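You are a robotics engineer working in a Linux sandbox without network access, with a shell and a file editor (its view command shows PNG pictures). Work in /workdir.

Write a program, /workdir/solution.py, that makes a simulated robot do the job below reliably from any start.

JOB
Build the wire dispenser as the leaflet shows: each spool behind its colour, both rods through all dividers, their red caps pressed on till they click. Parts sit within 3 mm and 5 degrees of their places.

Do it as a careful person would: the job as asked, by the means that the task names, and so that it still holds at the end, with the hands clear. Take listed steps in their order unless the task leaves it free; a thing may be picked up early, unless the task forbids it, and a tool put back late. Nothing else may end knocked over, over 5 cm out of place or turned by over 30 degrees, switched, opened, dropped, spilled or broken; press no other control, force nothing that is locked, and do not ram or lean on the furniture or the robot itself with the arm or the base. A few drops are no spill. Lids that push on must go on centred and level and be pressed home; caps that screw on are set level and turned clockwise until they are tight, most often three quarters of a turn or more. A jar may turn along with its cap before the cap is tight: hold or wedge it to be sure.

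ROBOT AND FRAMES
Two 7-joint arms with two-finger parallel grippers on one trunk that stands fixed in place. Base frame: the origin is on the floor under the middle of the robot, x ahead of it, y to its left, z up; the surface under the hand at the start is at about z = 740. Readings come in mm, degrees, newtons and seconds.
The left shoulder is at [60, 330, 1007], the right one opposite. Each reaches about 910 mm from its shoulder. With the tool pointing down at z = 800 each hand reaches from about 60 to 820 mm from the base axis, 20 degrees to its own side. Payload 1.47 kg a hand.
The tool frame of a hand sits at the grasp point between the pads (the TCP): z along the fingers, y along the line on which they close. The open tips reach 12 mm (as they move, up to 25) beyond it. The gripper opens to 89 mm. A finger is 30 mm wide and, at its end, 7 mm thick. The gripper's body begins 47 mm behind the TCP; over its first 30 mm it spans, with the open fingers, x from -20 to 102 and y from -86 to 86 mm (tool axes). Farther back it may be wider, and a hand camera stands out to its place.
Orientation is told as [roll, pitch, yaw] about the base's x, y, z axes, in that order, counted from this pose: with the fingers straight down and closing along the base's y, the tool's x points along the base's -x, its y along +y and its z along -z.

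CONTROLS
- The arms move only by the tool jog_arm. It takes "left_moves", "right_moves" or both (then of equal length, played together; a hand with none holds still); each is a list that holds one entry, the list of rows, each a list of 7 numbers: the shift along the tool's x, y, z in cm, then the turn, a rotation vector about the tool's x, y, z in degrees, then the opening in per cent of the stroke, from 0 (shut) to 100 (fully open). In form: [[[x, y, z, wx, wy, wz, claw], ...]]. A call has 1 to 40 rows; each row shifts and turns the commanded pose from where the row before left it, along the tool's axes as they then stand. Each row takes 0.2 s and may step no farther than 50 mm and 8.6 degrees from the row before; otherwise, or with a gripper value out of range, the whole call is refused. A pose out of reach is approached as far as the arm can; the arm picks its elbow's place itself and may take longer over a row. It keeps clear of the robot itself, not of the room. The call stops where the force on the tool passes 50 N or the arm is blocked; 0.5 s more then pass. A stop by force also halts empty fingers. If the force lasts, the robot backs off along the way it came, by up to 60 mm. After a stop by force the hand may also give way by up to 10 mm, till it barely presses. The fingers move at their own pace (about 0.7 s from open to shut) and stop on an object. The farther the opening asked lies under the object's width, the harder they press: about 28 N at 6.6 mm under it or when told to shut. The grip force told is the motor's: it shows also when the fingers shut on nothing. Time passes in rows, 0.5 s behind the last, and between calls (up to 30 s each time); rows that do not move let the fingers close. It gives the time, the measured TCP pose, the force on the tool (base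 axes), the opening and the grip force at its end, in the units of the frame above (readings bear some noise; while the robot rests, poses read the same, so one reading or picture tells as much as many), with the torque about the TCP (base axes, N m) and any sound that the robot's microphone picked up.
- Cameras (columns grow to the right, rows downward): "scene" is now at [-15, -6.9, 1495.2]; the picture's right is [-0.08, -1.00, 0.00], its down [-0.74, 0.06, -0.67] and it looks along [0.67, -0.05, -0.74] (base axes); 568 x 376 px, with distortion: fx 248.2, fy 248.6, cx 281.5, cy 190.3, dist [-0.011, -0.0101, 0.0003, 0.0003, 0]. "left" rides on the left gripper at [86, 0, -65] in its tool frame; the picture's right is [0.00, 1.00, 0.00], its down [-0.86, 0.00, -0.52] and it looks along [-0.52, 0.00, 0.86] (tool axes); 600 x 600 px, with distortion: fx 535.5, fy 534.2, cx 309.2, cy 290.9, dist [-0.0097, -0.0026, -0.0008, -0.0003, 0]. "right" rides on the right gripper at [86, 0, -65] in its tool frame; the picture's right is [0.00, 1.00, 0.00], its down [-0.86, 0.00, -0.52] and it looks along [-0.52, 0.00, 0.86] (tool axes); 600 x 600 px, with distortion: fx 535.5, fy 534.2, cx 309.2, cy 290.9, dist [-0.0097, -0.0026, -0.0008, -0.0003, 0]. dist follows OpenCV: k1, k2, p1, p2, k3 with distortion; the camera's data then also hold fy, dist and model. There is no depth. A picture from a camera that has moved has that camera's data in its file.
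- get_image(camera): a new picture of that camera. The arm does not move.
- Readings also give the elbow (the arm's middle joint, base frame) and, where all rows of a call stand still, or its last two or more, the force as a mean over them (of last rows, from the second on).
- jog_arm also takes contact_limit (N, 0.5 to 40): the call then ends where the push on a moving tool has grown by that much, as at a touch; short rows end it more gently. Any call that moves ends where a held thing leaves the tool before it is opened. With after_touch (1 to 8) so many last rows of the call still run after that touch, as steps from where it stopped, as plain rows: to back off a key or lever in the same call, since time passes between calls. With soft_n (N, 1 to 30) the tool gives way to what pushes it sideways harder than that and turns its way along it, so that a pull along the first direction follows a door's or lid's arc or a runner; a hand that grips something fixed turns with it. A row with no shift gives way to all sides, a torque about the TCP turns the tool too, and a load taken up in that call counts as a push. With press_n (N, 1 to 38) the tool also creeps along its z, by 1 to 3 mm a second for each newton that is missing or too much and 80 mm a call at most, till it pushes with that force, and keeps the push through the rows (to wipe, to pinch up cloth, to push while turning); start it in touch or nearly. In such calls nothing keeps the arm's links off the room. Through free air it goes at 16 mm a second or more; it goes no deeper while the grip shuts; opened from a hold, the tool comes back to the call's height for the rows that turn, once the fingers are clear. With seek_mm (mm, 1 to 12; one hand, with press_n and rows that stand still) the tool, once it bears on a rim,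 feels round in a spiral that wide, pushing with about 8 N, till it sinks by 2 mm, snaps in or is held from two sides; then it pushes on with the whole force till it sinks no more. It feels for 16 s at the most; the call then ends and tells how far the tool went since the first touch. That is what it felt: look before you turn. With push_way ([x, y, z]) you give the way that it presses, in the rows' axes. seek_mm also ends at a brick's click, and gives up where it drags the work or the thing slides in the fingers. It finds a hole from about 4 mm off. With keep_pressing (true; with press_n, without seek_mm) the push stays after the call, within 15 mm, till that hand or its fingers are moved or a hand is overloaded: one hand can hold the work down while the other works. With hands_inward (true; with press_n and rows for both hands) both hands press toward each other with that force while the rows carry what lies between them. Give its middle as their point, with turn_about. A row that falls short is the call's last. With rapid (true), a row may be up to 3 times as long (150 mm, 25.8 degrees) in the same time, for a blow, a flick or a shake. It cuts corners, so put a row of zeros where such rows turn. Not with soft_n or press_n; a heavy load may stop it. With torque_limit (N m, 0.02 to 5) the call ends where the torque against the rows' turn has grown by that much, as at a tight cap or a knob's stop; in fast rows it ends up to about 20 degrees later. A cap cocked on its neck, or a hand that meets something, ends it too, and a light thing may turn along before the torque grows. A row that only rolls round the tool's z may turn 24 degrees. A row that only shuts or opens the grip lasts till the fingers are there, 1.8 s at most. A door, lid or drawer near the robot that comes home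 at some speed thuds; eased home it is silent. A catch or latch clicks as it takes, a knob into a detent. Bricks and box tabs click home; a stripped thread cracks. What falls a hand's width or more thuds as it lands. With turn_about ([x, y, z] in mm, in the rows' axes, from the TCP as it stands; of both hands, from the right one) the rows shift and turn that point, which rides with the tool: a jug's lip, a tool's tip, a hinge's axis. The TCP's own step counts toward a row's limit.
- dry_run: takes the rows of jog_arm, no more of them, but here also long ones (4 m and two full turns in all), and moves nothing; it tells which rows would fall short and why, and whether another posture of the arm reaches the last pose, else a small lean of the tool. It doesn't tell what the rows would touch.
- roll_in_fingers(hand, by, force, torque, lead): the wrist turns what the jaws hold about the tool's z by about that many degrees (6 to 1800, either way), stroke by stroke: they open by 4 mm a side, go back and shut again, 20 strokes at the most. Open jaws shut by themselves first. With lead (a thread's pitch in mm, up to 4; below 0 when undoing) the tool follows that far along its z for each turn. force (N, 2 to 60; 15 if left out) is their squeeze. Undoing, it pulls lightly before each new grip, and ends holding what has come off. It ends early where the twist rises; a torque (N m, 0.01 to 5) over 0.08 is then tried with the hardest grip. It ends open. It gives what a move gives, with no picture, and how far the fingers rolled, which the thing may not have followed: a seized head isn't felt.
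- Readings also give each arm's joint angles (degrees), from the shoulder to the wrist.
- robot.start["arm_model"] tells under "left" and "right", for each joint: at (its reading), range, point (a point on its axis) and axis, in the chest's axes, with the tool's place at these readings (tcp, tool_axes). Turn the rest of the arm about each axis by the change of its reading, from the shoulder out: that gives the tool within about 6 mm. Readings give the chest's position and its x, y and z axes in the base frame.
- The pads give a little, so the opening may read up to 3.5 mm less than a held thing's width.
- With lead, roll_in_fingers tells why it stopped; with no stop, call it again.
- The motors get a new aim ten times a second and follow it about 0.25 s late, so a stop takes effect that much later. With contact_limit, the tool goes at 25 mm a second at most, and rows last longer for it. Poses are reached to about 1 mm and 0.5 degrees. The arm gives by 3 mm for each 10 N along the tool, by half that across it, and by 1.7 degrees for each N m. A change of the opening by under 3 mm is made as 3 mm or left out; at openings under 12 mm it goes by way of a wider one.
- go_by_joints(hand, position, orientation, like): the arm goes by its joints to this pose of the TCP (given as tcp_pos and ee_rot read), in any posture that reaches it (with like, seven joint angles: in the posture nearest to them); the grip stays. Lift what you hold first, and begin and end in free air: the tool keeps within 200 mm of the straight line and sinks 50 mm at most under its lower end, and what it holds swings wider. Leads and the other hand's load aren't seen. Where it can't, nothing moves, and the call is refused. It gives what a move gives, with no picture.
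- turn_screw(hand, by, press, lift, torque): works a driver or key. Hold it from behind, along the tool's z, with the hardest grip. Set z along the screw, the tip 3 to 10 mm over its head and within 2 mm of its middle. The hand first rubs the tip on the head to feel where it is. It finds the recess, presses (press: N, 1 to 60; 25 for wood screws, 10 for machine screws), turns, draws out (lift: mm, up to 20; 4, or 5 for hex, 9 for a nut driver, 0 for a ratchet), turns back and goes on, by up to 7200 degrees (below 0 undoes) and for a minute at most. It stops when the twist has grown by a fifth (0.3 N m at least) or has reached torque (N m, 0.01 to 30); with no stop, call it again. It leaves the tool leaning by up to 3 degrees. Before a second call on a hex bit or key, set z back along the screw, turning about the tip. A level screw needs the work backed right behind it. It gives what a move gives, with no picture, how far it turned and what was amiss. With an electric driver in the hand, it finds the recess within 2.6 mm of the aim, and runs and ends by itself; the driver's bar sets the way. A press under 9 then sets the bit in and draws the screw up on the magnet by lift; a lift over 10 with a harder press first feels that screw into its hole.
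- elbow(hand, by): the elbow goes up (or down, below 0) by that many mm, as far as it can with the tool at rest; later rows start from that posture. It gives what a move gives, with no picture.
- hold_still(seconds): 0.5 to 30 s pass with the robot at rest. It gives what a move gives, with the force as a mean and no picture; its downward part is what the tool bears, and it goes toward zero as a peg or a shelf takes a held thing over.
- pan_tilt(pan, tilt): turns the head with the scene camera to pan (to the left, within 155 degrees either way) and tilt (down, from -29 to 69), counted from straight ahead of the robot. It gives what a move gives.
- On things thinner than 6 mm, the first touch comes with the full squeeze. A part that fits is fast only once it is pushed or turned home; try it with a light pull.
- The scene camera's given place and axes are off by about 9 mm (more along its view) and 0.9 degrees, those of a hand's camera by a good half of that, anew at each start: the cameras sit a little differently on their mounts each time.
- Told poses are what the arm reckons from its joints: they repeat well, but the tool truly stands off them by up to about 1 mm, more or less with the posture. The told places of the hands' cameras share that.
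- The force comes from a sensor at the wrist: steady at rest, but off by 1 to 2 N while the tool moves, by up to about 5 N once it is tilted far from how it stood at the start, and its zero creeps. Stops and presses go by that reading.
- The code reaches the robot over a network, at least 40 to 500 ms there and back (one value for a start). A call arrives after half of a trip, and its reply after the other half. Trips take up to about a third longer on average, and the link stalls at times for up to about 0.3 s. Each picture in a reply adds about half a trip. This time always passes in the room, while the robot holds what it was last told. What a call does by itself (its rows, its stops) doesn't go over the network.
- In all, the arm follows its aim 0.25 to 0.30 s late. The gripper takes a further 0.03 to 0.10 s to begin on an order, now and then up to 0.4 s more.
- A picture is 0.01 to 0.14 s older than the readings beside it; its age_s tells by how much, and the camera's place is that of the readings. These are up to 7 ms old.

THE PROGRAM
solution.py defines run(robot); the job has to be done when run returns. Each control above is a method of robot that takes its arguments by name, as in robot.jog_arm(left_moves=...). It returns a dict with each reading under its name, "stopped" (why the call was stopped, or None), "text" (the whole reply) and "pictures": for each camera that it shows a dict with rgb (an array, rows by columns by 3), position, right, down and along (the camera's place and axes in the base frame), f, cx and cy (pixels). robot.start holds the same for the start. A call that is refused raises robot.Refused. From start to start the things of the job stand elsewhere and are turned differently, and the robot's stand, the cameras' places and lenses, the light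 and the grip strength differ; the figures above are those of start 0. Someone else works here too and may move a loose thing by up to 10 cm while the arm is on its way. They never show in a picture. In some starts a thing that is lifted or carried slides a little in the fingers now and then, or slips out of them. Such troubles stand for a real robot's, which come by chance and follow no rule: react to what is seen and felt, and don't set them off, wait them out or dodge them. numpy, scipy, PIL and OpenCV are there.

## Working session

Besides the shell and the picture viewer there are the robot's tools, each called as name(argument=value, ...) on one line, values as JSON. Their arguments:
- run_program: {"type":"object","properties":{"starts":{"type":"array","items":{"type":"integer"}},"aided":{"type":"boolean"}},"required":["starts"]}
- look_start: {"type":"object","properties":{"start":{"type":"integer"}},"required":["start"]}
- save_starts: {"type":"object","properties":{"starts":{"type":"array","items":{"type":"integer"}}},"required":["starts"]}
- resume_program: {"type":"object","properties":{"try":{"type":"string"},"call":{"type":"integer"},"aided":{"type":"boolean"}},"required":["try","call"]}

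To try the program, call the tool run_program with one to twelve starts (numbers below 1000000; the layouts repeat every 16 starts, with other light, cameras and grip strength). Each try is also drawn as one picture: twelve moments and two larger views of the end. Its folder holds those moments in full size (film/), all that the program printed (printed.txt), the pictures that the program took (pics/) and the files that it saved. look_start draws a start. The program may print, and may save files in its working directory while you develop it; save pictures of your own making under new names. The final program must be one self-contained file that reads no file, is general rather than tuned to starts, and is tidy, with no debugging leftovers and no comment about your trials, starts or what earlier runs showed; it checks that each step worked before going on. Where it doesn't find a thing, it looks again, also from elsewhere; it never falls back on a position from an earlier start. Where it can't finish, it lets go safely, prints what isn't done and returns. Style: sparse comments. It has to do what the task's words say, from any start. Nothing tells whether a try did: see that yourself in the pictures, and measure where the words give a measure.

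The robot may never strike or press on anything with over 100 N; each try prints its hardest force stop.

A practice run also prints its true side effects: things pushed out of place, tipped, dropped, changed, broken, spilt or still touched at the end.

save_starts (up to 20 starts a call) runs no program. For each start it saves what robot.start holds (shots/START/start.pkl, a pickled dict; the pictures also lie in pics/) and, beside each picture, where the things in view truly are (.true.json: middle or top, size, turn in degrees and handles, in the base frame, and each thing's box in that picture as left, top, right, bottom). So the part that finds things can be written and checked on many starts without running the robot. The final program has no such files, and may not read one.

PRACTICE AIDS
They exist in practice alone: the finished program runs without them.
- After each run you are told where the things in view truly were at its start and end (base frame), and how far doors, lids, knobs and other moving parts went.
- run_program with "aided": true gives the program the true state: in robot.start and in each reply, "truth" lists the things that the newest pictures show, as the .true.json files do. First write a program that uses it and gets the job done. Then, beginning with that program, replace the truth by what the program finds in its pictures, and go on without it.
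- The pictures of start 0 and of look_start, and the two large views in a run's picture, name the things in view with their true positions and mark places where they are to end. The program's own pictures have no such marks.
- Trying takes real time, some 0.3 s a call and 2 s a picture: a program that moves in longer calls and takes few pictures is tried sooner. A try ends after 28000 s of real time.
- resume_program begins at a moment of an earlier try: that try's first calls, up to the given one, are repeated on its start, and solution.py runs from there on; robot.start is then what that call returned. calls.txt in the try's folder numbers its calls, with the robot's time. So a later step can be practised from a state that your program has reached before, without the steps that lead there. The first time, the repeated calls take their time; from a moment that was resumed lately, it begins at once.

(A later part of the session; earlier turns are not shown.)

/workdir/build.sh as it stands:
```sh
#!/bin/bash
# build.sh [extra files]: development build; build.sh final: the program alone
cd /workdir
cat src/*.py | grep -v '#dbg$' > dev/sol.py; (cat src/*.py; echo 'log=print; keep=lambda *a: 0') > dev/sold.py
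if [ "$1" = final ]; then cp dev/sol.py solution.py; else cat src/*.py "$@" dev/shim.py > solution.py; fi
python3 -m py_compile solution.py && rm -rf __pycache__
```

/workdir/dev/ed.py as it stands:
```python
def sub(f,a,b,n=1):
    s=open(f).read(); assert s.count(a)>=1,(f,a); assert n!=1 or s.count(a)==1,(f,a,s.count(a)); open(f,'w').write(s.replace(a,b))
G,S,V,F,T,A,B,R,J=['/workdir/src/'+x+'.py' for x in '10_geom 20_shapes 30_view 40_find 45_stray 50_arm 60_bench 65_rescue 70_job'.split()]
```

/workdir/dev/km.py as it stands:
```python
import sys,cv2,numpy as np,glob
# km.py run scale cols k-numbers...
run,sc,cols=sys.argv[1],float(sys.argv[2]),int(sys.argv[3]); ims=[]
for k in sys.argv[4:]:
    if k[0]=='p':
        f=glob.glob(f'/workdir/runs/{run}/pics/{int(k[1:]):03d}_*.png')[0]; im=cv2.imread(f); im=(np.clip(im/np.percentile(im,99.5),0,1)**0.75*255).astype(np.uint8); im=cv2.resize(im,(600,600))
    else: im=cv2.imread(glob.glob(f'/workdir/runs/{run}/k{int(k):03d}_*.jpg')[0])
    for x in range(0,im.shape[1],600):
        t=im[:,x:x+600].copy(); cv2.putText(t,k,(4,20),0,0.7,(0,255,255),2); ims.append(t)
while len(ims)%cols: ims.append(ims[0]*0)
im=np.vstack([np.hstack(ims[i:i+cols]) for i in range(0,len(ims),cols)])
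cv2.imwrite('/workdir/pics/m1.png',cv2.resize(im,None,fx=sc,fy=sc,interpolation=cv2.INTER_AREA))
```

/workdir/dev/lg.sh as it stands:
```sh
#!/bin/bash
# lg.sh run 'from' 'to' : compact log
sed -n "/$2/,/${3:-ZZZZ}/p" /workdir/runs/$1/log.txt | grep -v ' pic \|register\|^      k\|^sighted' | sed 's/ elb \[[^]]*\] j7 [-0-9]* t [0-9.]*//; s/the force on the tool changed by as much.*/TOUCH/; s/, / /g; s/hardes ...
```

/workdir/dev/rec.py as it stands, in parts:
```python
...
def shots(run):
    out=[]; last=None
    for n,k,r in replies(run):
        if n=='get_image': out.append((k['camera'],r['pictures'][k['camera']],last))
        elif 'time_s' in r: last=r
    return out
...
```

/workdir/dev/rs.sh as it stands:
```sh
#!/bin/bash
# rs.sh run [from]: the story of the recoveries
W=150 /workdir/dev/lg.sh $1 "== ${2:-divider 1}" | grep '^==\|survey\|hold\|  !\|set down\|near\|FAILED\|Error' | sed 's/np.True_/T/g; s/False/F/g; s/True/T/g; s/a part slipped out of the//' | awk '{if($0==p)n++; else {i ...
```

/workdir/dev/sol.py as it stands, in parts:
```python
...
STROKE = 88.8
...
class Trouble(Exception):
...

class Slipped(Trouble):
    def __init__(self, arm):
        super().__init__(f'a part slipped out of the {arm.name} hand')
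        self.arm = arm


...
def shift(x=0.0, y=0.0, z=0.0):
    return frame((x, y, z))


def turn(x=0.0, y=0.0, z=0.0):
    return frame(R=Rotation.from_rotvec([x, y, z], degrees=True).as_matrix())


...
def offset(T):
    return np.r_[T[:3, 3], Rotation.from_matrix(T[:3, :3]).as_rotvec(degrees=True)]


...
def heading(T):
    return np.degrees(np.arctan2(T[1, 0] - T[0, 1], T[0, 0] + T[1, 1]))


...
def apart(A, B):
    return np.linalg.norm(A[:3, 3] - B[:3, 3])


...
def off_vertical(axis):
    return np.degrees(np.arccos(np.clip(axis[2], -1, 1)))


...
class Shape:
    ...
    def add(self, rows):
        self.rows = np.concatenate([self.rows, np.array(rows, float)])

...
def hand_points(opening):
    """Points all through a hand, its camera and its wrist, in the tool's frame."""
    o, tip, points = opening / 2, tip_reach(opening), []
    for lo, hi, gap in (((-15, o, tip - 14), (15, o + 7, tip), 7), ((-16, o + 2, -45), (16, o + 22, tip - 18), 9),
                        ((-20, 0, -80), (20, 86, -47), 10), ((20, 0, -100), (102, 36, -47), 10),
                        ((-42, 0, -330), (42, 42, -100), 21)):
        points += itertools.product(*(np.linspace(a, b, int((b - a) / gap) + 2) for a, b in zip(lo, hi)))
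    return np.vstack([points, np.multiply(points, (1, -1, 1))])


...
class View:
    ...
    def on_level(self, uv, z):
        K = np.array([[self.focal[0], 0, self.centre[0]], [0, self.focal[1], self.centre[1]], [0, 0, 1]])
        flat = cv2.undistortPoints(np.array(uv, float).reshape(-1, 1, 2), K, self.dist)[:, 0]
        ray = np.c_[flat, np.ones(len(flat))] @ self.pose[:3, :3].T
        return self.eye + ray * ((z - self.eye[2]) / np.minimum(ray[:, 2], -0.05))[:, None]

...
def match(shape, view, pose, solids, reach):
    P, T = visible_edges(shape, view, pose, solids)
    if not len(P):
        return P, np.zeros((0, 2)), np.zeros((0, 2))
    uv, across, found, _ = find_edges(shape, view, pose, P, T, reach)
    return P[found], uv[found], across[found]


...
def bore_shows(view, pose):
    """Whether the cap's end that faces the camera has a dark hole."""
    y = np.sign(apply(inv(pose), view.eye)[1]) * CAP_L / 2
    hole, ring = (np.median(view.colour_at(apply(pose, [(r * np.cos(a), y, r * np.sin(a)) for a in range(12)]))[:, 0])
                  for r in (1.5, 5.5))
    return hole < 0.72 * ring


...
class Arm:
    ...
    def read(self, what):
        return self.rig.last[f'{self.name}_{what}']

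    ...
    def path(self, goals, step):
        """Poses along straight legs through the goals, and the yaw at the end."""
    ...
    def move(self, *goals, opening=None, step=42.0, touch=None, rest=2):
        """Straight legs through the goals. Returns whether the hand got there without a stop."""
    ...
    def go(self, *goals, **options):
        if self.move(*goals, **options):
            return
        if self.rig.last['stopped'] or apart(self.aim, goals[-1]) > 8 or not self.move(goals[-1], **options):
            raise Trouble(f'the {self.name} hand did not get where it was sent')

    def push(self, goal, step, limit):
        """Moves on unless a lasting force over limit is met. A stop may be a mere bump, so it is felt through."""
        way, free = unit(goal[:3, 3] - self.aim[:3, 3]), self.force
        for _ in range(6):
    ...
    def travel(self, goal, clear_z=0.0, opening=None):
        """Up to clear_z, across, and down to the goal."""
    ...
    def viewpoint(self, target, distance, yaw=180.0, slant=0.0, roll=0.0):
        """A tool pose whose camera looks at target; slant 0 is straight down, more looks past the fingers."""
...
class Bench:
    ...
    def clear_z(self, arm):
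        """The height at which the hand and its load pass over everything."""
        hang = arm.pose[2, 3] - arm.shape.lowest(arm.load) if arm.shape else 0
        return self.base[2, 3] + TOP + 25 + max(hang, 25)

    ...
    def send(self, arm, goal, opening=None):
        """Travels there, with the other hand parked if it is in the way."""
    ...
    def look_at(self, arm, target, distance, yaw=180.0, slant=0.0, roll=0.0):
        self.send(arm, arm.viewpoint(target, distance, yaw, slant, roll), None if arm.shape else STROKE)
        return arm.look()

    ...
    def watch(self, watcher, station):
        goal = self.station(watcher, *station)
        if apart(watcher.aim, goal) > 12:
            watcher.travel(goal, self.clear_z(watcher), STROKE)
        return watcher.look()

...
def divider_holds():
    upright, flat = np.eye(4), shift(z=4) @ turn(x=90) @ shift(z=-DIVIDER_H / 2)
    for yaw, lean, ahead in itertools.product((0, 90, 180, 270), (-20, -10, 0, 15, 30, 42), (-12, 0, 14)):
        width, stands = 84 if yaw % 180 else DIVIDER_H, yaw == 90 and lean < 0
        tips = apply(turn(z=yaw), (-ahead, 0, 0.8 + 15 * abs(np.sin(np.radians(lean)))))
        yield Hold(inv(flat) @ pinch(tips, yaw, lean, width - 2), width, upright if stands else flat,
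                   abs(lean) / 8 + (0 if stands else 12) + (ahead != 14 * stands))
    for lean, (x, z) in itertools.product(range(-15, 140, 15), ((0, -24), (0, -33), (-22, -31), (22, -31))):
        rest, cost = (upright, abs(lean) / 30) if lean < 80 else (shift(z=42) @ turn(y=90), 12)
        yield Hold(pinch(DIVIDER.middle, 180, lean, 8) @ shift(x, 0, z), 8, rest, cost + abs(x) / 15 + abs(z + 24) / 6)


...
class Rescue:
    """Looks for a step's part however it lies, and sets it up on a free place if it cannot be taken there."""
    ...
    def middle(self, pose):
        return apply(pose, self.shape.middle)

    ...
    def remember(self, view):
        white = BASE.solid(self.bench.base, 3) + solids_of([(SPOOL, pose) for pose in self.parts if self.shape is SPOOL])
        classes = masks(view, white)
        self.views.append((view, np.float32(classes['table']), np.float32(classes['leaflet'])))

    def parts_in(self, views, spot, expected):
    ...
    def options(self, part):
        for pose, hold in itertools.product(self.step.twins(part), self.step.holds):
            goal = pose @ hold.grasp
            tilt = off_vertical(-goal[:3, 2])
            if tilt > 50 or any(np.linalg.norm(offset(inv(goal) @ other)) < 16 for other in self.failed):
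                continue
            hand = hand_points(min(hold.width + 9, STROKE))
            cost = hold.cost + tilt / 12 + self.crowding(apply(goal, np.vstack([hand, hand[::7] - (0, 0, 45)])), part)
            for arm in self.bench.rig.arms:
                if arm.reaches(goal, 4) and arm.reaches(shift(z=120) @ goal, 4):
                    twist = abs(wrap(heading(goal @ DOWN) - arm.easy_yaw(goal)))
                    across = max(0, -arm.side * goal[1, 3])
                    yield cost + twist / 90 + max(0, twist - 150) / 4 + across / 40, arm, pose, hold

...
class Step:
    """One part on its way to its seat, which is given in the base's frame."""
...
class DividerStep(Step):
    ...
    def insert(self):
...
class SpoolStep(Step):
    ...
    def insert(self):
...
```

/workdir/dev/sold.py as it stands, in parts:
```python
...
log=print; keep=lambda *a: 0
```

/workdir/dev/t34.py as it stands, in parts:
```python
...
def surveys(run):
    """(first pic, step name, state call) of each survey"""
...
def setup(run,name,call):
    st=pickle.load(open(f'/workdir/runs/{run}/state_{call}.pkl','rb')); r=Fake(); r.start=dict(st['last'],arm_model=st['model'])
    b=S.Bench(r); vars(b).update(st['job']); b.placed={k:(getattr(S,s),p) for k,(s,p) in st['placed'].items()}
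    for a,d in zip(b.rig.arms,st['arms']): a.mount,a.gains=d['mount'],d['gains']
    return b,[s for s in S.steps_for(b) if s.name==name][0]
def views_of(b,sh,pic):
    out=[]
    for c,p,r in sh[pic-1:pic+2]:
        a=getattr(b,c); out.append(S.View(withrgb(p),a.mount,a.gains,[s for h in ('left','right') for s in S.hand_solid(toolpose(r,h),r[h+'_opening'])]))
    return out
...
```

```bash
cd /workdir && python3 dev/km.py 026_start31 0.55 4 68 69
```

```text
(no output)
```

View /workdir/pics/m1.png

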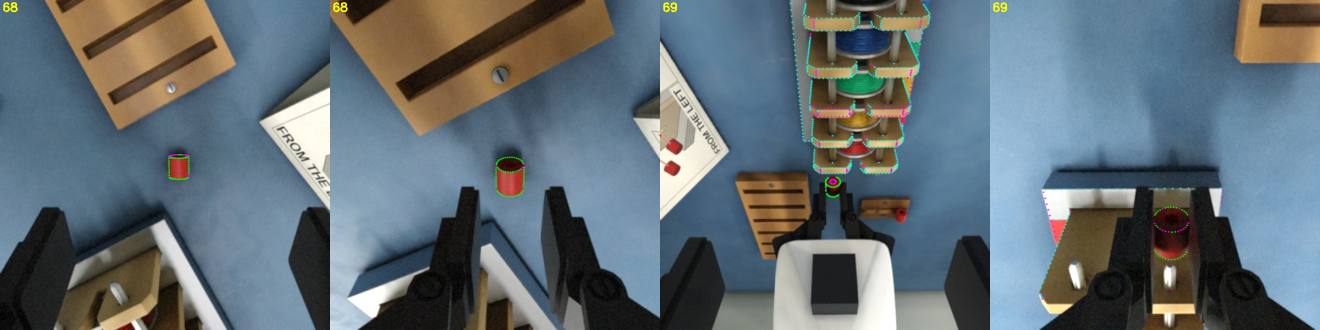

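```bash
cd /workdir && python3 - <<'E'
import sys; sys.path.insert(0,'dev')
from ed import *
sub(F,"hole < 0.72 * ring","hole < 0.85 * ring")
sub(G,'''class Slipped(Trouble):''','''class FellShort(Trouble):
    pass


class Slipped(Trouble):''')
sub(A,'''        if self.move(*goals, **options):
            return
        if self.rig.last['stopped'] or apart(self.aim, goals[-1]) > 8 or not self.move(goals[-1], **options):
            raise Trouble(f'the {self.name} hand did not get where it was sent')
''','''        if self.move(*goals, **options):
            return
        if not self.rig.last['stopped'] and apart(self.aim, goals[-1]) <= 8 and self.move(goals[-1], **options):
            return
        if self.rig.last['stopped']:
            raise Trouble(f'the {self.name} hand met something')
        raise FellShort(f'the {self.name} hand did not get where it was sent')
''')
sub(B,'''        self.send(arm, arm.viewpoint(target, distance, yaw, slant, roll), None if arm.shape else STROKE)
''','''        with contextlib.suppress(FellShort):
            self.send(arm, arm.viewpoint(target, distance, yaw, slant, roll), None if arm.shape else STROKE)
''')
sub(B,'''            watcher.travel(goal, self.clear_z(watcher), STROKE)
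''','''            with contextlib.suppress(FellShort):
                watcher.travel(goal, self.clear_z(watcher), STROKE)
''')
E
cat > /tmp/cfg.py <<'E'
SEED, STOP, WHICH, SKIPS = 4, 'the red spool', ['divider'], [0, 1, 1, 1, 2]
E
./build.sh dev/x_slip.py /tmp/cfg.py
python3 - <<'E'
import glob,re
# where did the natural slips happen?
for f in sorted(glob.glob('/workdir/runs/0*/log.txt')):
    L=open(f).read().split('\n'); name=''
    for i,l in enumerate(L):
        m=re.match(r'== (.*) call',l)
        if m: name=m[1]
        if 'Slipped' in l and not any('DROPPED' in x for x in L[max(0,i-4):i]):
            prev=[x for x in L[max(0,i-3):i] if re.match(r'  #\d+ [lr] ',x)]
            print(f.split('/')[3],name,prev[-1][:60] if prev else '')
E
```

```text
016_start26 divider 1   #80 l [583.2, 16.6, 858.5] [0.4, 9.8, 180.0] F [0.0, 0.0, 
016_start26 divider 5   #199 l [584.3, -121.8, 875.1] [-0.2, 10.0, 179.6] F [-0.1,
020_start19 divider 3   #142 l [633.2, -1.0, 875.8] [0.0, 10.1, -179.6] F [-0.3, 0
020_start26 divider 3   #129 l [694.8, 212.0, 944.1] [-0.4, 10.1, 179.9] F [0.0, 0
020_start7 divider 2   #108 l [584.4, 32.3, 875.9] [-0.4, 9.9, -179.9] F [-0.3, -
022_start28 divider 4   #169 l [608.4, -61.7, 945.7] [0.0, 9.8, 180.0] F [0.1, 0.0
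022_start34 divider 4   #177 l [583.4, -87.6, 875.2] [0.1, 10.1, -179.9] F [-0.7, 
024_start19 divider 1   #72 l [743.1, 188.0, 854.3] [0.1, 10.1, 180.0] F [-0.5, 0.
024_start27 divider 1   #81 l [584.6, -32.1, 855.8] [0.1, 9.8, -179.9] F [0.3, -0.
024_start27 divider 4   #160 l [693.6, 198.8, 945.7] [-0.3, 10.0, -179.9] F [0.3, 
025_start19 divider 3   #141 l [632.9, -3.6, 943.9] [-0.3, 10.0, 179.6] F [0.1, 0.
025_start19 divider 5   #281 l [743.2, 336.1, 945.4] [0.0, 9.9, -179.9] F [-0.2, -
025_start19 divider 5   #314 l [632.7, -70.7, 875.5] [-0.1, 10.1, -179.7] F [-0.3,
```

run_program(starts=[16,19,20,27,7,29])

```text
start 16: the program ran to its end; ended at 1464 s after 684 calls; force stops 0; side effects: none; picture: runs/027_start16/film.png
truly, at the start (base frame, mm): plywood divider middle [698.0, 323.0, 787.0], turned -90.0 degrees; plywood divider middle [698.0, 286.0, 787.0], turned -90.0 degrees; plywood divider middle [698.0, 249.0, 787.0], turned -90.0 degrees; plywood divider middle [698.0, 212.0, 787.0], turned -90.0 degrees; plywood divider middle [698.0, 175.0, 787.0], turned -90.0 degrees; plywood divider middle [698.0, 138.0, 787.0], turned -90.0 degrees; red spool middle [699.0, -410.0, 771.0], turned -180.0 degrees; yellow spool middle [699.0, -260.0, 771.0], turned -180.0 degrees; green spool middle [699.0, -460.0, 771.0], turned -180.0 degrees; blue spool middle [699.0, -310.0, 771.0], turned -180.0 degrees; black spool middle [699.0, -360.0, 771.0], turned -180.0 degrees; locking rod middle [497.0, -355.0, 761.0], turned 0.0 degrees; locking rod middle [539.0, -355.0, 761.0], turned -180.0 degrees; rod cap middle [503.0, 200.0, 758.0], turned -173.0 degrees; rod cap middle [547.0, 200.0, 758.0], turned -173.0 degrees; dispenser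 base middle [588.0, -70.0, 751.0], turned -90.0 degrees
truly, at the end (base frame, mm): plywood divider middle [588.0, -157.0, 789.0], turned -90.0 degrees; plywood divider middle [588.0, -122.0, 789.0], turned -90.0 degrees; plywood divider middle [588.0, -87.0, 789.0], turned -90.0 degrees; plywood divider middle [588.0, -52.0, 789.0], turned 90.0 degrees; plywood divider middle [588.0, -17.0, 789.0], turned 90.0 degrees; plywood divider middle [588.0, 18.0, 789.0], turned -90.0 degrees; red spool middle [699.0, -410.0, 771.0], turned -180.0 degrees; yellow spool middle [699.0, -260.0, 771.0], turned -180.0 degrees; green spool middle [699.0, -460.0, 771.0], turned -180.0 degrees; blue spool middle [699.0, -310.0, 771.0], turned -180.0 degrees; black spool middle [699.0, -360.0, 771.0], turned -180.0 degrees; locking rod middle [497.0, -355.0, 761.0], turned 0.0 degrees; locking rod middle [539.0, -355.0, 761.0], turned -180.0 degrees; rod cap middle [503.0, 200.0, 758.0], turned -173.0 degrees; rod cap middle [547.0, 200.0, 758.0], turned -173.0 degrees; dispenser base middle [588.0, -70.0, 751.0], turned -90.0 degrees
TROUBLE divider 1 a part slipped out of the left hand
TROUBLE divider 2 a part slipped out of the left hand
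TROUBLE divider 3 a part slipped out of the left hand
TROUBLE divider 4 a part slipped out of the left hand
TROUBLE divider 5 a part slipped out of the left hand
TROUBLE divider 6 a part slipped out of the left hand

start 19: the program ran to its end; ended at 1422 s after 667 calls; force stops 0; side effects: none; picture: runs/027_start19/film.png
truly, at the start (base frame, mm): plywood divider middle [748.0, 373.0, 787.0], turned -90.0 degrees; plywood divider middle [748.0, 336.0, 787.0], turned -90.0 degrees; plywood divider middle [748.0, 299.0, 787.0], turned -90.0 degrees; plywood divider middle [748.0, 262.0, 787.0], turned -90.0 degrees; plywood divider middle [748.0, 225.0, 787.0], turned -90.0 degrees; plywood divider middle [748.0, 188.0, 787.0], turned -90.0 degrees; red spool middle [749.0, -360.0, 771.0], turned -180.0 degrees; yellow spool middle [749.0, -210.0, 771.0], turned -180.0 degrees; green spool middle [749.0, -410.0, 771.0], turned -180.0 degrees; blue spool middle [749.0, -260.0, 771.0], turned -180.0 degrees; black spool middle [749.0, -310.0, 771.0], turned -180.0 degrees; locking rod middle [547.0, -305.0, 761.0], turned 0.0 degrees; locking rod middle [589.0, -305.0, 761.0], turned -180.0 degrees; rod cap middle [553.0, 250.0, 758.0], turned -173.0 degrees
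truly, at the end (base frame, mm): plywood divider middle [638.0, -72.0, 789.0], turned -90.0 degrees; plywood divider middle [638.0, -107.0, 789.0], turned -90.0 degrees; plywood divider middle [639.0, -37.0, 789.0], turned -90.0 degrees; plywood divider middle [638.0, -2.0, 789.0], turned -90.0 degrees; plywood divider middle [638.0, 33.0, 789.0], turned 90.0 degrees; plywood divider middle [638.0, 68.0, 789.0], turned -90.0 degrees; red spool middle [749.0, -360.0, 771.0], turned -180.0 degrees; yellow spool middle [749.0, -210.0, 771.0], turned -180.0 degrees; green spool middle [749.0, -410.0, 771.0], turned -180.0 degrees; blue spool middle [749.0, -260.0, 771.0], turned -180.0 degrees; black spool middle [749.0, -310.0, 771.0], turned -180.0 degrees; locking rod middle [547.0, -305.0, 761.0], turned 0.0 degrees; locking rod middle [589.0, -305.0, 761.0], turned -180.0 degrees; dispenser base middle [638.0, -20.0, 751.0], turned -90.0 degrees; dispenser leaflet middle [928.0, 62.0, 873.0], turned -91.0 degrees
TROUBLE divider 1 a part slipped out of the left hand
TROUBLE divider 2 a part slipped out of the left hand
TROUBLE divider 3 a part slipped out of the left hand
TROUBLE divider 4 a part slipped out of the left hand
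TROUBLE divider 5 a part slipped out of the left hand
TROUBLE divider 5 a part slipped out of the left hand
TROUBLE divider 6 a part slipped out of the left hand

start 20: the program ran to its end; ended at 3598 s after 1254 calls; force stops 0; side effects: none; picture: runs/027_start20/film.png
truly, at the start (base frame, mm): plywood divider middle [698.0, 423.0, 787.0], turned -90.0 degrees; plywood divider middle [698.0, 386.0, 787.0], turned -90.0 degrees; plywood divider middle [698.0, 349.0, 787.0], turned -90.0 degrees; plywood divider middle [698.0, 312.0, 787.0], turned -90.0 degrees; plywood divider middle [698.0, 275.0, 787.0], turned -90.0 degrees; plywood divider middle [698.0, 238.0, 787.0], turned -90.0 degrees; red spool middle [699.0, -310.0, 771.0], turned -180.0 degrees; yellow spool middle [699.0, -160.0, 771.0], turned -180.0 degrees; green spool middle [699.0, -360.0, 771.0], turned -180.0 degrees; blue spool middle [699.0, -210.0, 771.0], turned -180.0 degrees; black spool middle [699.0, -260.0, 771.0], turned -180.0 degrees; locking rod middle [497.0, -255.0, 761.0], turned 0.0 degrees; locking rod middle [539.0, -255.0, 761.0], turned -180.0 degrees; rod cap middle [503.0, 300.0, 758.0], turned -173.0 degrees; rod cap middle [547.0, 300.0, 758.0], turned -173.0 degrees
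truly, at the end (base frame, mm): plywood divider middle [588.0, -22.0, 789.0], turned 90.0 degrees; plywood divider middle [588.0, 13.0, 789.0], turned -90.0 degrees; plywood divider middle [701.0, 135.0, 744.0], turned -82.0 degrees; plywood divider middle [588.0, 48.0, 789.0], turned -90.0 degrees; plywood divider middle [588.0, 83.0, 789.0], turned -90.0 degrees; plywood divider middle [588.0, 118.0, 789.0], turned -90.0 degrees; red spool middle [699.0, -310.0, 771.0], turned -180.0 degrees; yellow spool middle [699.0, -160.0, 771.0], turned -180.0 degrees; green spool middle [699.0, -360.0, 771.0], turned -180.0 degrees; blue spool middle [699.0, -210.0, 771.0], turned -180.0 degrees; black spool middle [699.0, -260.0, 771.0], turned -180.0 degrees; locking rod middle [497.0, -255.0, 761.0], turned 0.0 degrees; locking rod middle [539.0, -255.0, 761.0], turned -180.0 degrees; rod cap middle [503.0, 300.0, 758.0], turned -173.0 degrees; rod cap middle [547.0, 300.0, 758.0], turned -173.0 degrees; dispenser base middle [588.0, 30.0, 751.0], turned -90.0 degrees
TROUBLE divider 1 a part slipped out of the left hand
TROUBLE divider 2 a part slipped out of the left hand
TROUBLE divider 3 a part slipped out of the left hand
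TROUBLE divider 4 a part slipped out of the left hand
TROUBLE divider 5 a part slipped out of the left hand
TROUBLE divider 6 the part was not found
TROUBLE divider 6 the part was not found
TROUBLE divider 6 the part was not found
Not done: divider 6, the red spool, the yellow spool, the green spool, the blue spool, the black spool, the rear rod, the front rod, the cap of the rear rod, the cap of the front rod (the part was not found).

start 27: the program ran to its end; ended at 1339 s after 682 calls; force stops 0; side effects: none; picture: runs/027_start27/film.png
truly, at the start (base frame, mm): plywood divider middle [698.0, 273.0, 787.0], turned -90.0 degrees; plywood divider middle [698.0, 236.0, 787.0], turned -90.0 degrees; plywood divider middle [698.0, 199.0, 787.0], turned -90.0 degrees; plywood divider middle [698.0, 161.0, 787.0], turned -90.0 degrees; plywood divider middle [698.0, 124.0, 787.0], turned -90.0 degrees; plywood divider middle [698.0, 87.0, 787.0], turned -90.0 degrees; red spool middle [699.0, -460.0, 771.0], turned 180.0 degrees; yellow spool middle [699.0, -310.0, 771.0], turned -180.0 degrees; green spool middle [699.0, -510.0, 771.0], turned -180.0 degrees; blue spool middle [699.0, -360.0, 771.0], turned -180.0 degrees; black spool middle [699.0, -410.0, 771.0], turned 180.0 degrees; locking rod middle [497.0, -405.0, 761.0], turned 0.0 degrees; locking rod middle [539.0, -405.0, 761.0], turned -180.0 degrees; rod cap middle [503.0, 150.0, 758.0], turned -173.0 degrees; rod cap middle [547.0, 150.0, 758.0], turned -173.0 degrees; dispenser base middle [588.0, -120.0, 751.0], turned -90.0 degrees
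truly, at the end (base frame, mm): plywood divider middle [588.0, -208.0, 789.0], turned -90.0 degrees; plywood divider middle [588.0, -173.0, 789.0], turned -90.0 degrees; plywood divider middle [588.0, -138.0, 789.0], turned -90.0 degrees; plywood divider middle [588.0, -103.0, 789.0], turned -90.0 degrees; plywood divider middle [588.0, -67.0, 789.0], turned 90.0 degrees; plywood divider middle [588.0, -32.0, 789.0], turned -90.0 degrees; red spool middle [699.0, -460.0, 771.0], turned 180.0 degrees; yellow spool middle [699.0, -310.0, 771.0], turned -180.0 degrees; green spool middle [699.0, -510.0, 771.0], turned -180.0 degrees; blue spool middle [699.0, -360.0, 771.0], turned -180.0 degrees; black spool middle [699.0, -410.0, 771.0], turned 180.0 degrees; locking rod middle [497.0, -405.0, 761.0], turned 0.0 degrees; locking rod middle [539.0, -405.0, 761.0], turned -180.0 degrees; rod cap middle [503.0, 150.0, 758.0], turned -173.0 degrees; rod cap middle [547.0, 150.0, 758.0], turned -173.0 degrees; dispenser base middle [588.0, -120.0, 751.0], turned -90.0 degrees
TROUBLE divider 1 a part slipped out of the left hand
TROUBLE divider 2 a part slipped out of the left hand
TROUBLE divider 3 a part slipped out of the left hand
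TROUBLE divider 4 a part slipped out of the left hand
TROUBLE divider 5 a part slipped out of the left hand
TROUBLE divider 6 a part slipped out of the left hand

start 7: the program ran to its end; ended at 1510 s after 708 calls; force stops 0; side effects: none; picture: runs/027_start7/film.png
truly, at the start (base frame, mm): plywood divider middle [698.0, 373.0, 787.0], turned -90.0 degrees; plywood divider middle [698.0, 336.0, 787.0], turned -90.0 degrees; plywood divider middle [698.0, 299.0, 787.0], turned -90.0 degrees; plywood divider middle [698.0, 262.0, 787.0], turned -90.0 degrees; plywood divider middle [698.0, 225.0, 787.0], turned -90.0 degrees; plywood divider middle [698.0, 188.0, 787.0], turned -90.0 degrees; red spool middle [699.0, -360.0, 771.0], turned -180.0 degrees; yellow spool middle [699.0, -210.0, 771.0], turned -180.0 degrees; green spool middle [699.0, -410.0, 771.0], turned -180.0 degrees; blue spool middle [699.0, -260.0, 771.0], turned -180.0 degrees; black spool middle [699.0, -310.0, 771.0], turned -180.0 degrees; locking rod middle [497.0, -305.0, 761.0], turned 0.0 degrees; locking rod middle [539.0, -305.0, 761.0], turned -180.0 degrees; rod cap middle [503.0, 250.0, 758.0], turned -173.0 degrees; rod cap middle [547.0, 250.0, 758.0], turned -173.0 degrees; dispenser base middle [588.0, -20.0, 751.0], turned -90.0 degrees
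truly, at the end (base frame, mm): plywood divider middle [588.0, 33.0, 789.0], turned -90.0 degrees; plywood divider middle [589.0, -107.0, 789.0], turned -90.0 degrees; plywood divider middle [588.0, -72.0, 789.0], turned 90.0 degrees; plywood divider middle [588.0, -37.0, 789.0], turned -90.0 degrees; plywood divider middle [588.0, -2.0, 789.0], turned -90.0 degrees; plywood divider middle [588.0, 68.0, 789.0], turned -90.0 degrees; red spool middle [699.0, -360.0, 771.0], turned -180.0 degrees; yellow spool middle [699.0, -210.0, 771.0], turned -180.0 degrees; green spool middle [699.0, -410.0, 771.0], turned -180.0 degrees; blue spool middle [699.0, -260.0, 771.0], turned -180.0 degrees; black spool middle [699.0, -310.0, 771.0], turned -180.0 degrees; locking rod middle [497.0, -305.0, 761.0], turned 0.0 degrees; locking rod middle [539.0, -305.0, 761.0], turned -180.0 degrees; rod cap middle [503.0, 250.0, 758.0], turned -173.0 degrees; rod cap middle [547.0, 250.0, 758.0], turned -173.0 degrees; dispenser base middle [588.0, -20.0, 751.0], turned -90.0 degrees
TROUBLE divider 1 a part slipped out of the left hand
TROUBLE divider 2 a part slipped out of the left hand
TROUBLE divider 2 a part slipped out of the left hand
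TROUBLE divider 3 a part slipped out of the left hand
TROUBLE divider 4 a part slipped out of the left hand
TROUBLE divider 4 a part slipped out of the left hand
TROUBLE divider 5 a part slipped out of the left hand
TROUBLE divider 6 a part slipped out of the left hand

start 29: the program ran to its end; ended at 1425 s after 651 calls; force stops 0; side effects: none; picture: runs/027_start29/film.png
truly, at the start (base frame, mm): plywood divider middle [698.0, 423.0, 787.0], turned -90.0 degrees; plywood divider middle [698.0, 386.0, 787.0], turned -90.0 degrees; plywood divider middle [698.0, 349.0, 787.0], turned -90.0 degrees; plywood divider middle [698.0, 312.0, 787.0], turned -90.0 degrees; plywood divider middle [698.0, 275.0, 787.0], turned -90.0 degrees; plywood divider middle [698.0, 238.0, 787.0], turned -90.0 degrees; red spool middle [699.0, -310.0, 771.0], turned -180.0 degrees; yellow spool middle [699.0, -160.0, 771.0], turned -180.0 degrees; green spool middle [699.0, -360.0, 771.0], turned -180.0 degrees; blue spool middle [699.0, -210.0, 771.0], turned -180.0 degrees; black spool middle [699.0, -260.0, 771.0], turned -180.0 degrees; locking rod middle [497.0, -255.0, 761.0], turned 0.0 degrees; locking rod middle [539.0, -255.0, 761.0], turned -180.0 degrees; rod cap middle [503.0, 300.0, 758.0], turned -173.0 degrees; rod cap middle [547.0, 300.0, 758.0], turned -173.0 degrees; dispenser base middle [588.0, 30.0, 751.0], turned -90.0 degrees
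truly, at the end (base frame, mm): plywood divider middle [588.0, -57.0, 789.0], turned -90.0 degrees; plywood divider middle [588.0, -22.0, 789.0], turned -90.0 degrees; plywood divider middle [588.0, 13.0, 789.0], turned 90.0 degrees; plywood divider middle [588.0, 48.0, 789.0], turned -90.0 degrees; plywood divider middle [588.0, 83.0, 789.0], turned -90.0 degrees; plywood divider middle [587.0, 118.0, 789.0], turned -90.0 degrees; red spool middle [699.0, -310.0, 771.0], turned -180.0 degrees; yellow spool middle [699.0, -160.0, 771.0], turned -180.0 degrees; green spool middle [699.0, -360.0, 771.0], turned -180.0 degrees; blue spool middle [699.0, -210.0, 771.0], turned -180.0 degrees; black spool middle [699.0, -260.0, 771.0], turned -180.0 degrees; locking rod middle [497.0, -255.0, 761.0], turned 0.0 degrees; locking rod middle [539.0, -255.0, 761.0], turned -180.0 degrees; rod cap middle [503.0, 300.0, 758.0], turned -173.0 degrees; dispenser base middle [588.0, 30.0, 751.0], turned -90.0 degrees; dispenser leaflet middle [870.0, 66.0, 873.0], turned -91.0 degrees
TROUBLE divider 1 a part slipped out of the left hand
TROUBLE divider 2 a part slipped out of the left hand
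TROUBLE divider 3 a part slipped out of the left hand
TROUBLE divider 4 a part slipped out of the left hand
TROUBLE divider 5 a part slipped out of the left hand
TROUBLE divider 6 a part slipped out of the left hand
```

```bash
cd /workdir && C=130 dev/rs.sh 027_start20 'divider 3' | head -60
```

```text
== divider 3 call 265
  near [697.32 311.63 746.12  -0.05  -0.06   0.1 ] 0.8
  !! Slipped(' left hand')
  survey [([696.2 311.0 786.7] 90 T) ([697.6 348.3 786.5] 90 T) ([697.5 422.7 786.4] 90 T) ([697.4 385.4 786.4] 90 T)]
  near [696.57 310.66 748.24  -0.14  -0.17   0.3 ] 0.88
== divider 4 call 322
  near [696.91 348.54 745.62   0.04   0.01   0.17] 0.86
  !! Slipped(' left hand')
  survey [([700.6 135.0 743.6] 0 F)]
  survey [([700.3 135.2 743.2] 0 F)]
  hold 16.4 left 82.0 14.875 [ 684.46  133.35  758.41   22.83    1.27 -171.77]
  ! the fingers met something on the way down
  survey [([700.2 135.1 743.8] 0 F)]
  no hold
  near [660.93 152.18 743.04  -0.02  -0.02 -82.64] 0.32
  ! the part is not where it was seen
  near [696.89 385.9  745.39  -0.     0.05   0.08] 0.89
== divider 5 call 414
  near [696.85 422.76 745.42   0.08   0.03   0.06] 0.88
  !! Slipped(' left hand')
  survey [([705.0 423.5 793.1] 90 F)]
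  survey [([704.8 423.3 793.1] 90 F)]
  hold 0.9 left 8 0.0 [696.56 423.26 841.38 -15.15  -0.11 179.26]
  set down [432.78  60.64 739.38  -0.    -0.   -90.23] 0.0
  survey [([432.7 60.6 781.4] 90 T)]
  near [432.65  60.62 740.23   0.11  -0.01  89.8 ] 0.92
== divider 6 call 519
  near [661.41 147.38 750.22  -0.01   0.1  -82.97] 0.31
  ! the part is not where it was seen
  survey [([700.6 134.5 744.3] 0 F) ([685.5 163.2 839.3] 85 F)]
  survey [([700.6 135.0 743.4] 0 F)]
  hold 19.4 left 82.0 14.875 [ 684.82  133.08  758.66   22.82    1.45 -171.81]
  ! the fingers met something on the way down
  survey [([700.4 135.2 743.7] 0 F)]
  no hold
  survey [([700.3 135.3 743.7] 0 F)]
  no hold
  survey [([700.7 134.8 743.8] 0 F)]
  survey [([700.2 135.3 743.7] 0 F)]
  no hold
  survey []
   x3
  survey [([700.7 135.0 743.9] 0 F)]
  survey [([700.3 135.1 743.5] 0 F)]
  no hold
  survey [([627.7 110.5 788.9] 68 F)]
  survey [([700.5 135.2 743.5] 0 F)]
  no hold
  survey []
  survey [([553.5 -17.7 843.2] 90 F)]
  survey [([701.0 135.4 743.4] 0 F)]
  survey []
   x2
  !! Trouble('the part was not found')
  near [661.01 148.37 743.72  -0.18  -0.   -82.97] 0.32
  ! the part is not where it was seen
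  survey [([700.5 134.7 744.4] 0 F) ([676.1 163.3 892.5] 87 F)]
  survey [([700.4 135.3 743.9] 0 F)]
  no hold
  survey [([700.8 134.9 743.8] 0 F)]
```

```bash
cd /workdir && sed -n '/== divider 4/,$p' runs/027_start20/log.txt | grep -m1 -B14 -A14 'hold 16' | grep -v guess | cut -c1-170
```

```text
  survey [([700.3, 135.2, 743.2], 0, False)]
      k034
  hold 16.4 left 82.0 14.875 [ 684.46  133.35  758.41   22.83    1.27 -171.77]
  #357 l [411.4, 33.8, 1040.4] [-3.9, 31.0, 177.3] F [0.3, 0.2, -0.1] op 88.8 0.1 elb [18, 343, 1301] j7 61 t 690.0 
  elbow left 12 -> -9 2 [ 18. -20.  29. 131. -20.  48.  56.]
  #358 l [411.4, 33.4, 1039.6] [-3.9, 30.9, 177.3] F [0.5, 0.2, -0.4] op 88.8 0.1 elb [-3, 322, 1298] j7 55 t 691.3 
  #359 l [377.4, 30.0, 1059.6] [-0.2, 31.2, -179.9] F [0.4, 0.2, -0.3] op 88.8 0.0 elb [-33, 339, 1290] j7 56 t 692.6 
  #360 pic 93 left
  #361 l [584.5, 101.2, 933.9] [0.0, 19.7, -175.2] F [0.0, -0.2, 0.2] op 88.8 0.2 elb [162, 298, 1285] j7 46 t 694.9 
  #362 l [673.2, 132.6, 852.1] [-0.2, 15.2, -173.5] F [0.3, 0.1, -0.2] op 88.8 0.1 elb [257, 292, 1227] j7 41 t 696.8 
  #363 l [673.5, 132.6, 802.3] [-0.2, 15.2, -173.4] F [0.2, 0.1, 0.1] op 88.8 0.1 elb [274, 286, 1209] j7 43 t 700.5 
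  #364 pic 94 left
  close [-0.04  0.24 -0.29 -0.08 -0.05 -0.31] 0.92
  #365 l [674.7, 132.9, 798.3] [0.3, 15.1, -172.8] F [0.0, 0.0, 0.1] op 88.8 0.1 elb [276, 287, 1207] j7 43 t 702.3 
  #366 l [684.0, 133.5, 764.6] [0.3, 15.0, -173.3] F [0.3, 0.0, -0.3] op 88.8 0.0 elb [292, 282, 1185] j7 43 t 706.4 stopped in row 17 (left hand): the force on the tool 
  #367 l [674.3, 133.2, 797.4] [0.3, 15.0, -173.3] F [0.2, -0.1, -0.3] op 88.8 0.1 elb [276, 286, 1207] j7 42 t 708.3 
  ! the fingers met something on the way down
```

```bash
cd /workdir && python3 dev/km.py 027_start20 0.6 3 34 p94
```

```text
Traceback (most recent call last):
  File "/workdir/dev/km.py", line 6, in <module>
    f=glob.glob(f'/workdir/runs/{run}/pics/{int(k[1:]):03d}_*.png')[0]; im=cv2.imread(f); im=(np.clip(im/np.percentile(im,99.5),0,1)**0.75*255).astype(np.uint8); im=cv2.resize(im,(600,600))
      ~~~~~~~~~~~~~~~~~~~~~~~~~~~~~~~~~~~~~~~~~~~~~~~~~~~~~~~~~~~~~^^^
IndexError: list index out of range
```

View /workdir/pics/m1.png

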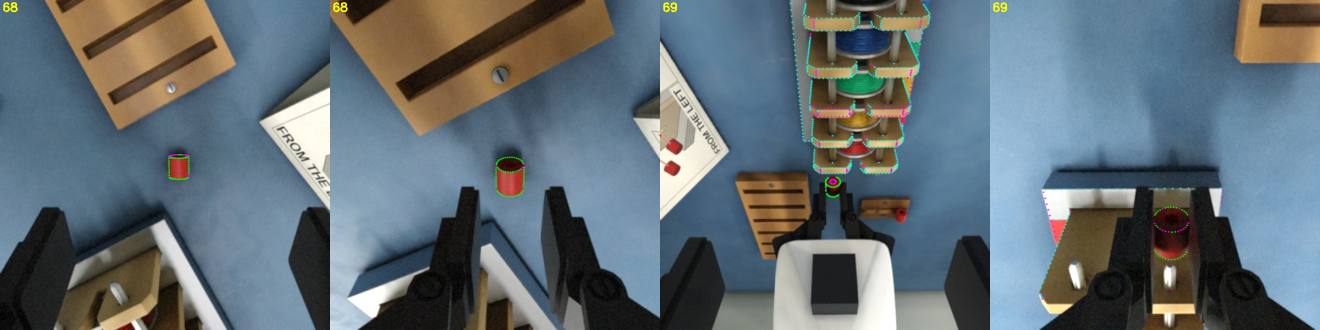

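```bash
cd /workdir && ls runs/027_start20/pics | grep png | sed -n '1p;$p'; ls runs/027_start20/pics | grep -c png; python3 dev/km.py 027_start20 0.7 3 34
```

```text
000_left.png
999_left.png
369
```

View /workdir/pics/m1.png

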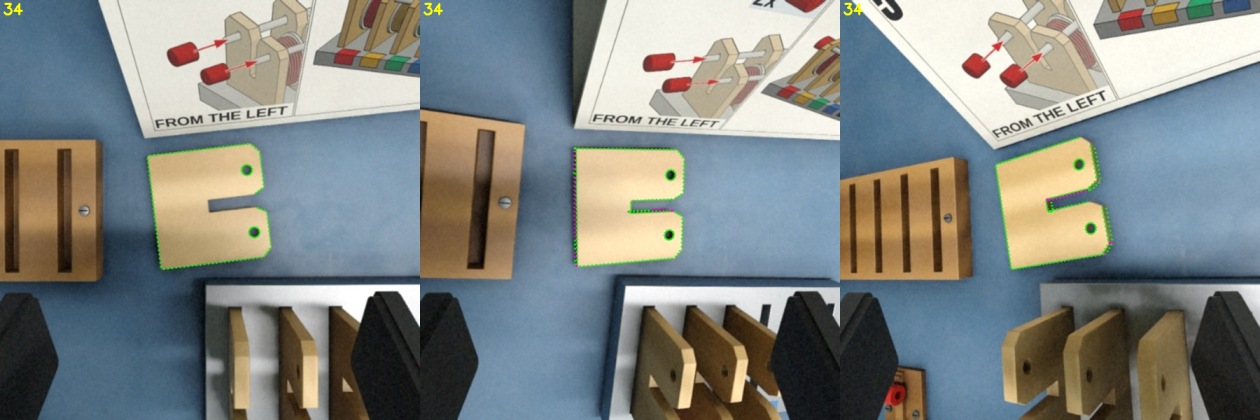

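```bash
cd /workdir && cp -r src src_bak_027 && python3 - <<'E'
import sys; sys.path.insert(0,'dev')
from ed import *
sub(R,"(-20, -10, 0, 15, 30, 42), (-12, 0, 14)):","(-20, -10, 0, 8, 15, 22, 30, 42), (-24, -12, 0, 14, 24)):")
sub(R,"(ahead != 14 * stands))","abs(ahead - 14 * stands) / 12)")
sub(S,"((-42, 0, -330), (42, 42, -100), 21)","((-42, 0, -330), (42, 42, -82), 14)")
E
./build.sh; cat > dev/t38.py <<'E'
import sys; sys.path.insert(0,'/workdir/dev')
from t34 import *
run,pic=sys.argv[1],int(sys.argv[2]); sh=shots(run)
L=[s for s in surveys(run) if s[0]<=pic][-2:]; _,name,call,_=L[-1]
b,step=setup(run,name,call); r=S.Rescue(step)
for p,*_ in L:
    vs=views_of(b,sh,p); [r.remember(v) for v in vs]
r.parts=r.parts_in(vs,vs[0].on_level(vs[0].centre,760)[0],[])
for p in r.parts:
    t=time.time(); o=sorted(r.options(p),key=lambda o:o[0]); print(r.middle(p).round(),len(o),round(time.time()-t,1))
    for c,a,pose,h in o[:6]: print('  ',round(c,1),a.name,h.width,round(h.cost,1),S.offset(pose@h.grasp@S.DOWN)[:3].round(),round(S.off_vertical(-(pose@h.grasp)[:3,2])),round(S.heading(pose@h.grasp@S.DOWN)))
E
cat dev/rec.py | head -30; python3 dev/t38.py 027_start20 92
```

```text
import pickle, glob, json, cv2, numpy as np
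import sol
from sol import *
np.set_printoptions(precision=2, suppress=True, linewidth=170)
def replies(run):
    out=[]; f=open(f'/workdir/runs/{run}/replies.pkl','rb')
    while True:
        try: out.append(pickle.load(f))
        except EOFError: break
    files=[x for x in sorted(glob.glob(f'/workdir/runs/{run}/pics/*.png'), key=lambda s:int(s.split('/')[-1].split('_')[0])) if '/000_' not in x]
    pics=[r for n,k,r in out if n=='get_image']
    for r,fn in zip(pics, files[len(files)-len(pics):]):
        for p in r['pictures'].values(): p['file']=fn
    return out
def withrgb(p):
    p=dict(p); p['rgb']=cv2.imread(p['file'])[...,::-1].copy(); return p
def toolpose(r,h): return frame(r[h+'_tcp_pos'],Rotation.from_euler('xyz',r[h+'_ee_rot'],degrees=True).as_matrix())@DOWN
def shots(run):
    out=[]; last=None
    for n,k,r in replies(run):
        if n=='get_image': out.append((k['camera'],r['pictures'][k['camera']],last))
        elif 'time_s' in r: last=r
    return out
def view(shot,mount=np.eye(4),gains=np.ones(3)):
    c,p,r=shot
    return View(withrgb(p),mount,gains,[s for h in ('left','right') for s in hand_solid(toolpose(r,h),r[h+'_opening'])])
def show(v,items=(),solids=(),sc=1,crop=None):
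    im=(np.clip(v.rgb/np.percentile(v.rgb,99.5),0,1)**0.75*255).astype(np.uint8)
    im=cv2.resize(im,None,fx=sc,fy=sc,interpolation=cv2.INTER_CUBIC)
    for shape,pose in items:
[700. 135. 743.] 101 1.0
   18.7 left 82.0 13.9 [696. 135. 758.] 15 -173
   19.9 left 82.0 15.0 [674. 132. 757.] 8 -173
   21.5 left 82.0 15.9 [709. 136. 760.] 22 -173
   inf left 82.0 16.5 [719. 137. 759.] 20 7
   inf left 82.0 15.5 [707. 136. 759.] 20 7
   inf left 82.0 14.5 [695. 135. 759.] 20 7
```

```bash
cd /workdir && python3 - <<'E'
import sys; sys.path.insert(0,'dev')
from ed import *
sub(R,"other)) < 16 for other","other)) < 10 for other")
E
cat > dev/x_base.py <<'E'
# development harness: the believed pose of the base is spoiled, as if someone had moved the base
_arrive = Step.arrive; _DONE = set(); _RNG = np.random.default_rng(5)
def _spoiled(step):
    b = step.bench
    if step.name not in _DONE and step.name in ('divider 1', 'divider 3', 'divider 6', 'the red spool', 'the blue spool', 'the rear rod', 'the front rod', 'the cap of the front rod'):
        _DONE.add(step.name); rng = np.random.default_rng(len(_DONE) + int(abs(b.left.mount[0, 3]) * 1000))
        a, r = rng.uniform(0, 6.28), rng.uniform(8, 80)
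        b.base = shift(r * np.cos(a), r * np.sin(a)) @ b.base @ turn(z=rng.uniform(-12, 12)); log('SPOILED', offset(b.base))
    _arrive(step)
Step.arrive = _spoiled
E
./build.sh dev/x_base.py; python3 -m pyflakes dev/sol.py; python3 -m pycodestyle --max-line-length=120 dev/sol.py | head -5; awk 'length>120' dev/sol.py | wc -l
```

```text
21
python3.13: No module named pyflakes
python3.13: No module named pycodestyle
```

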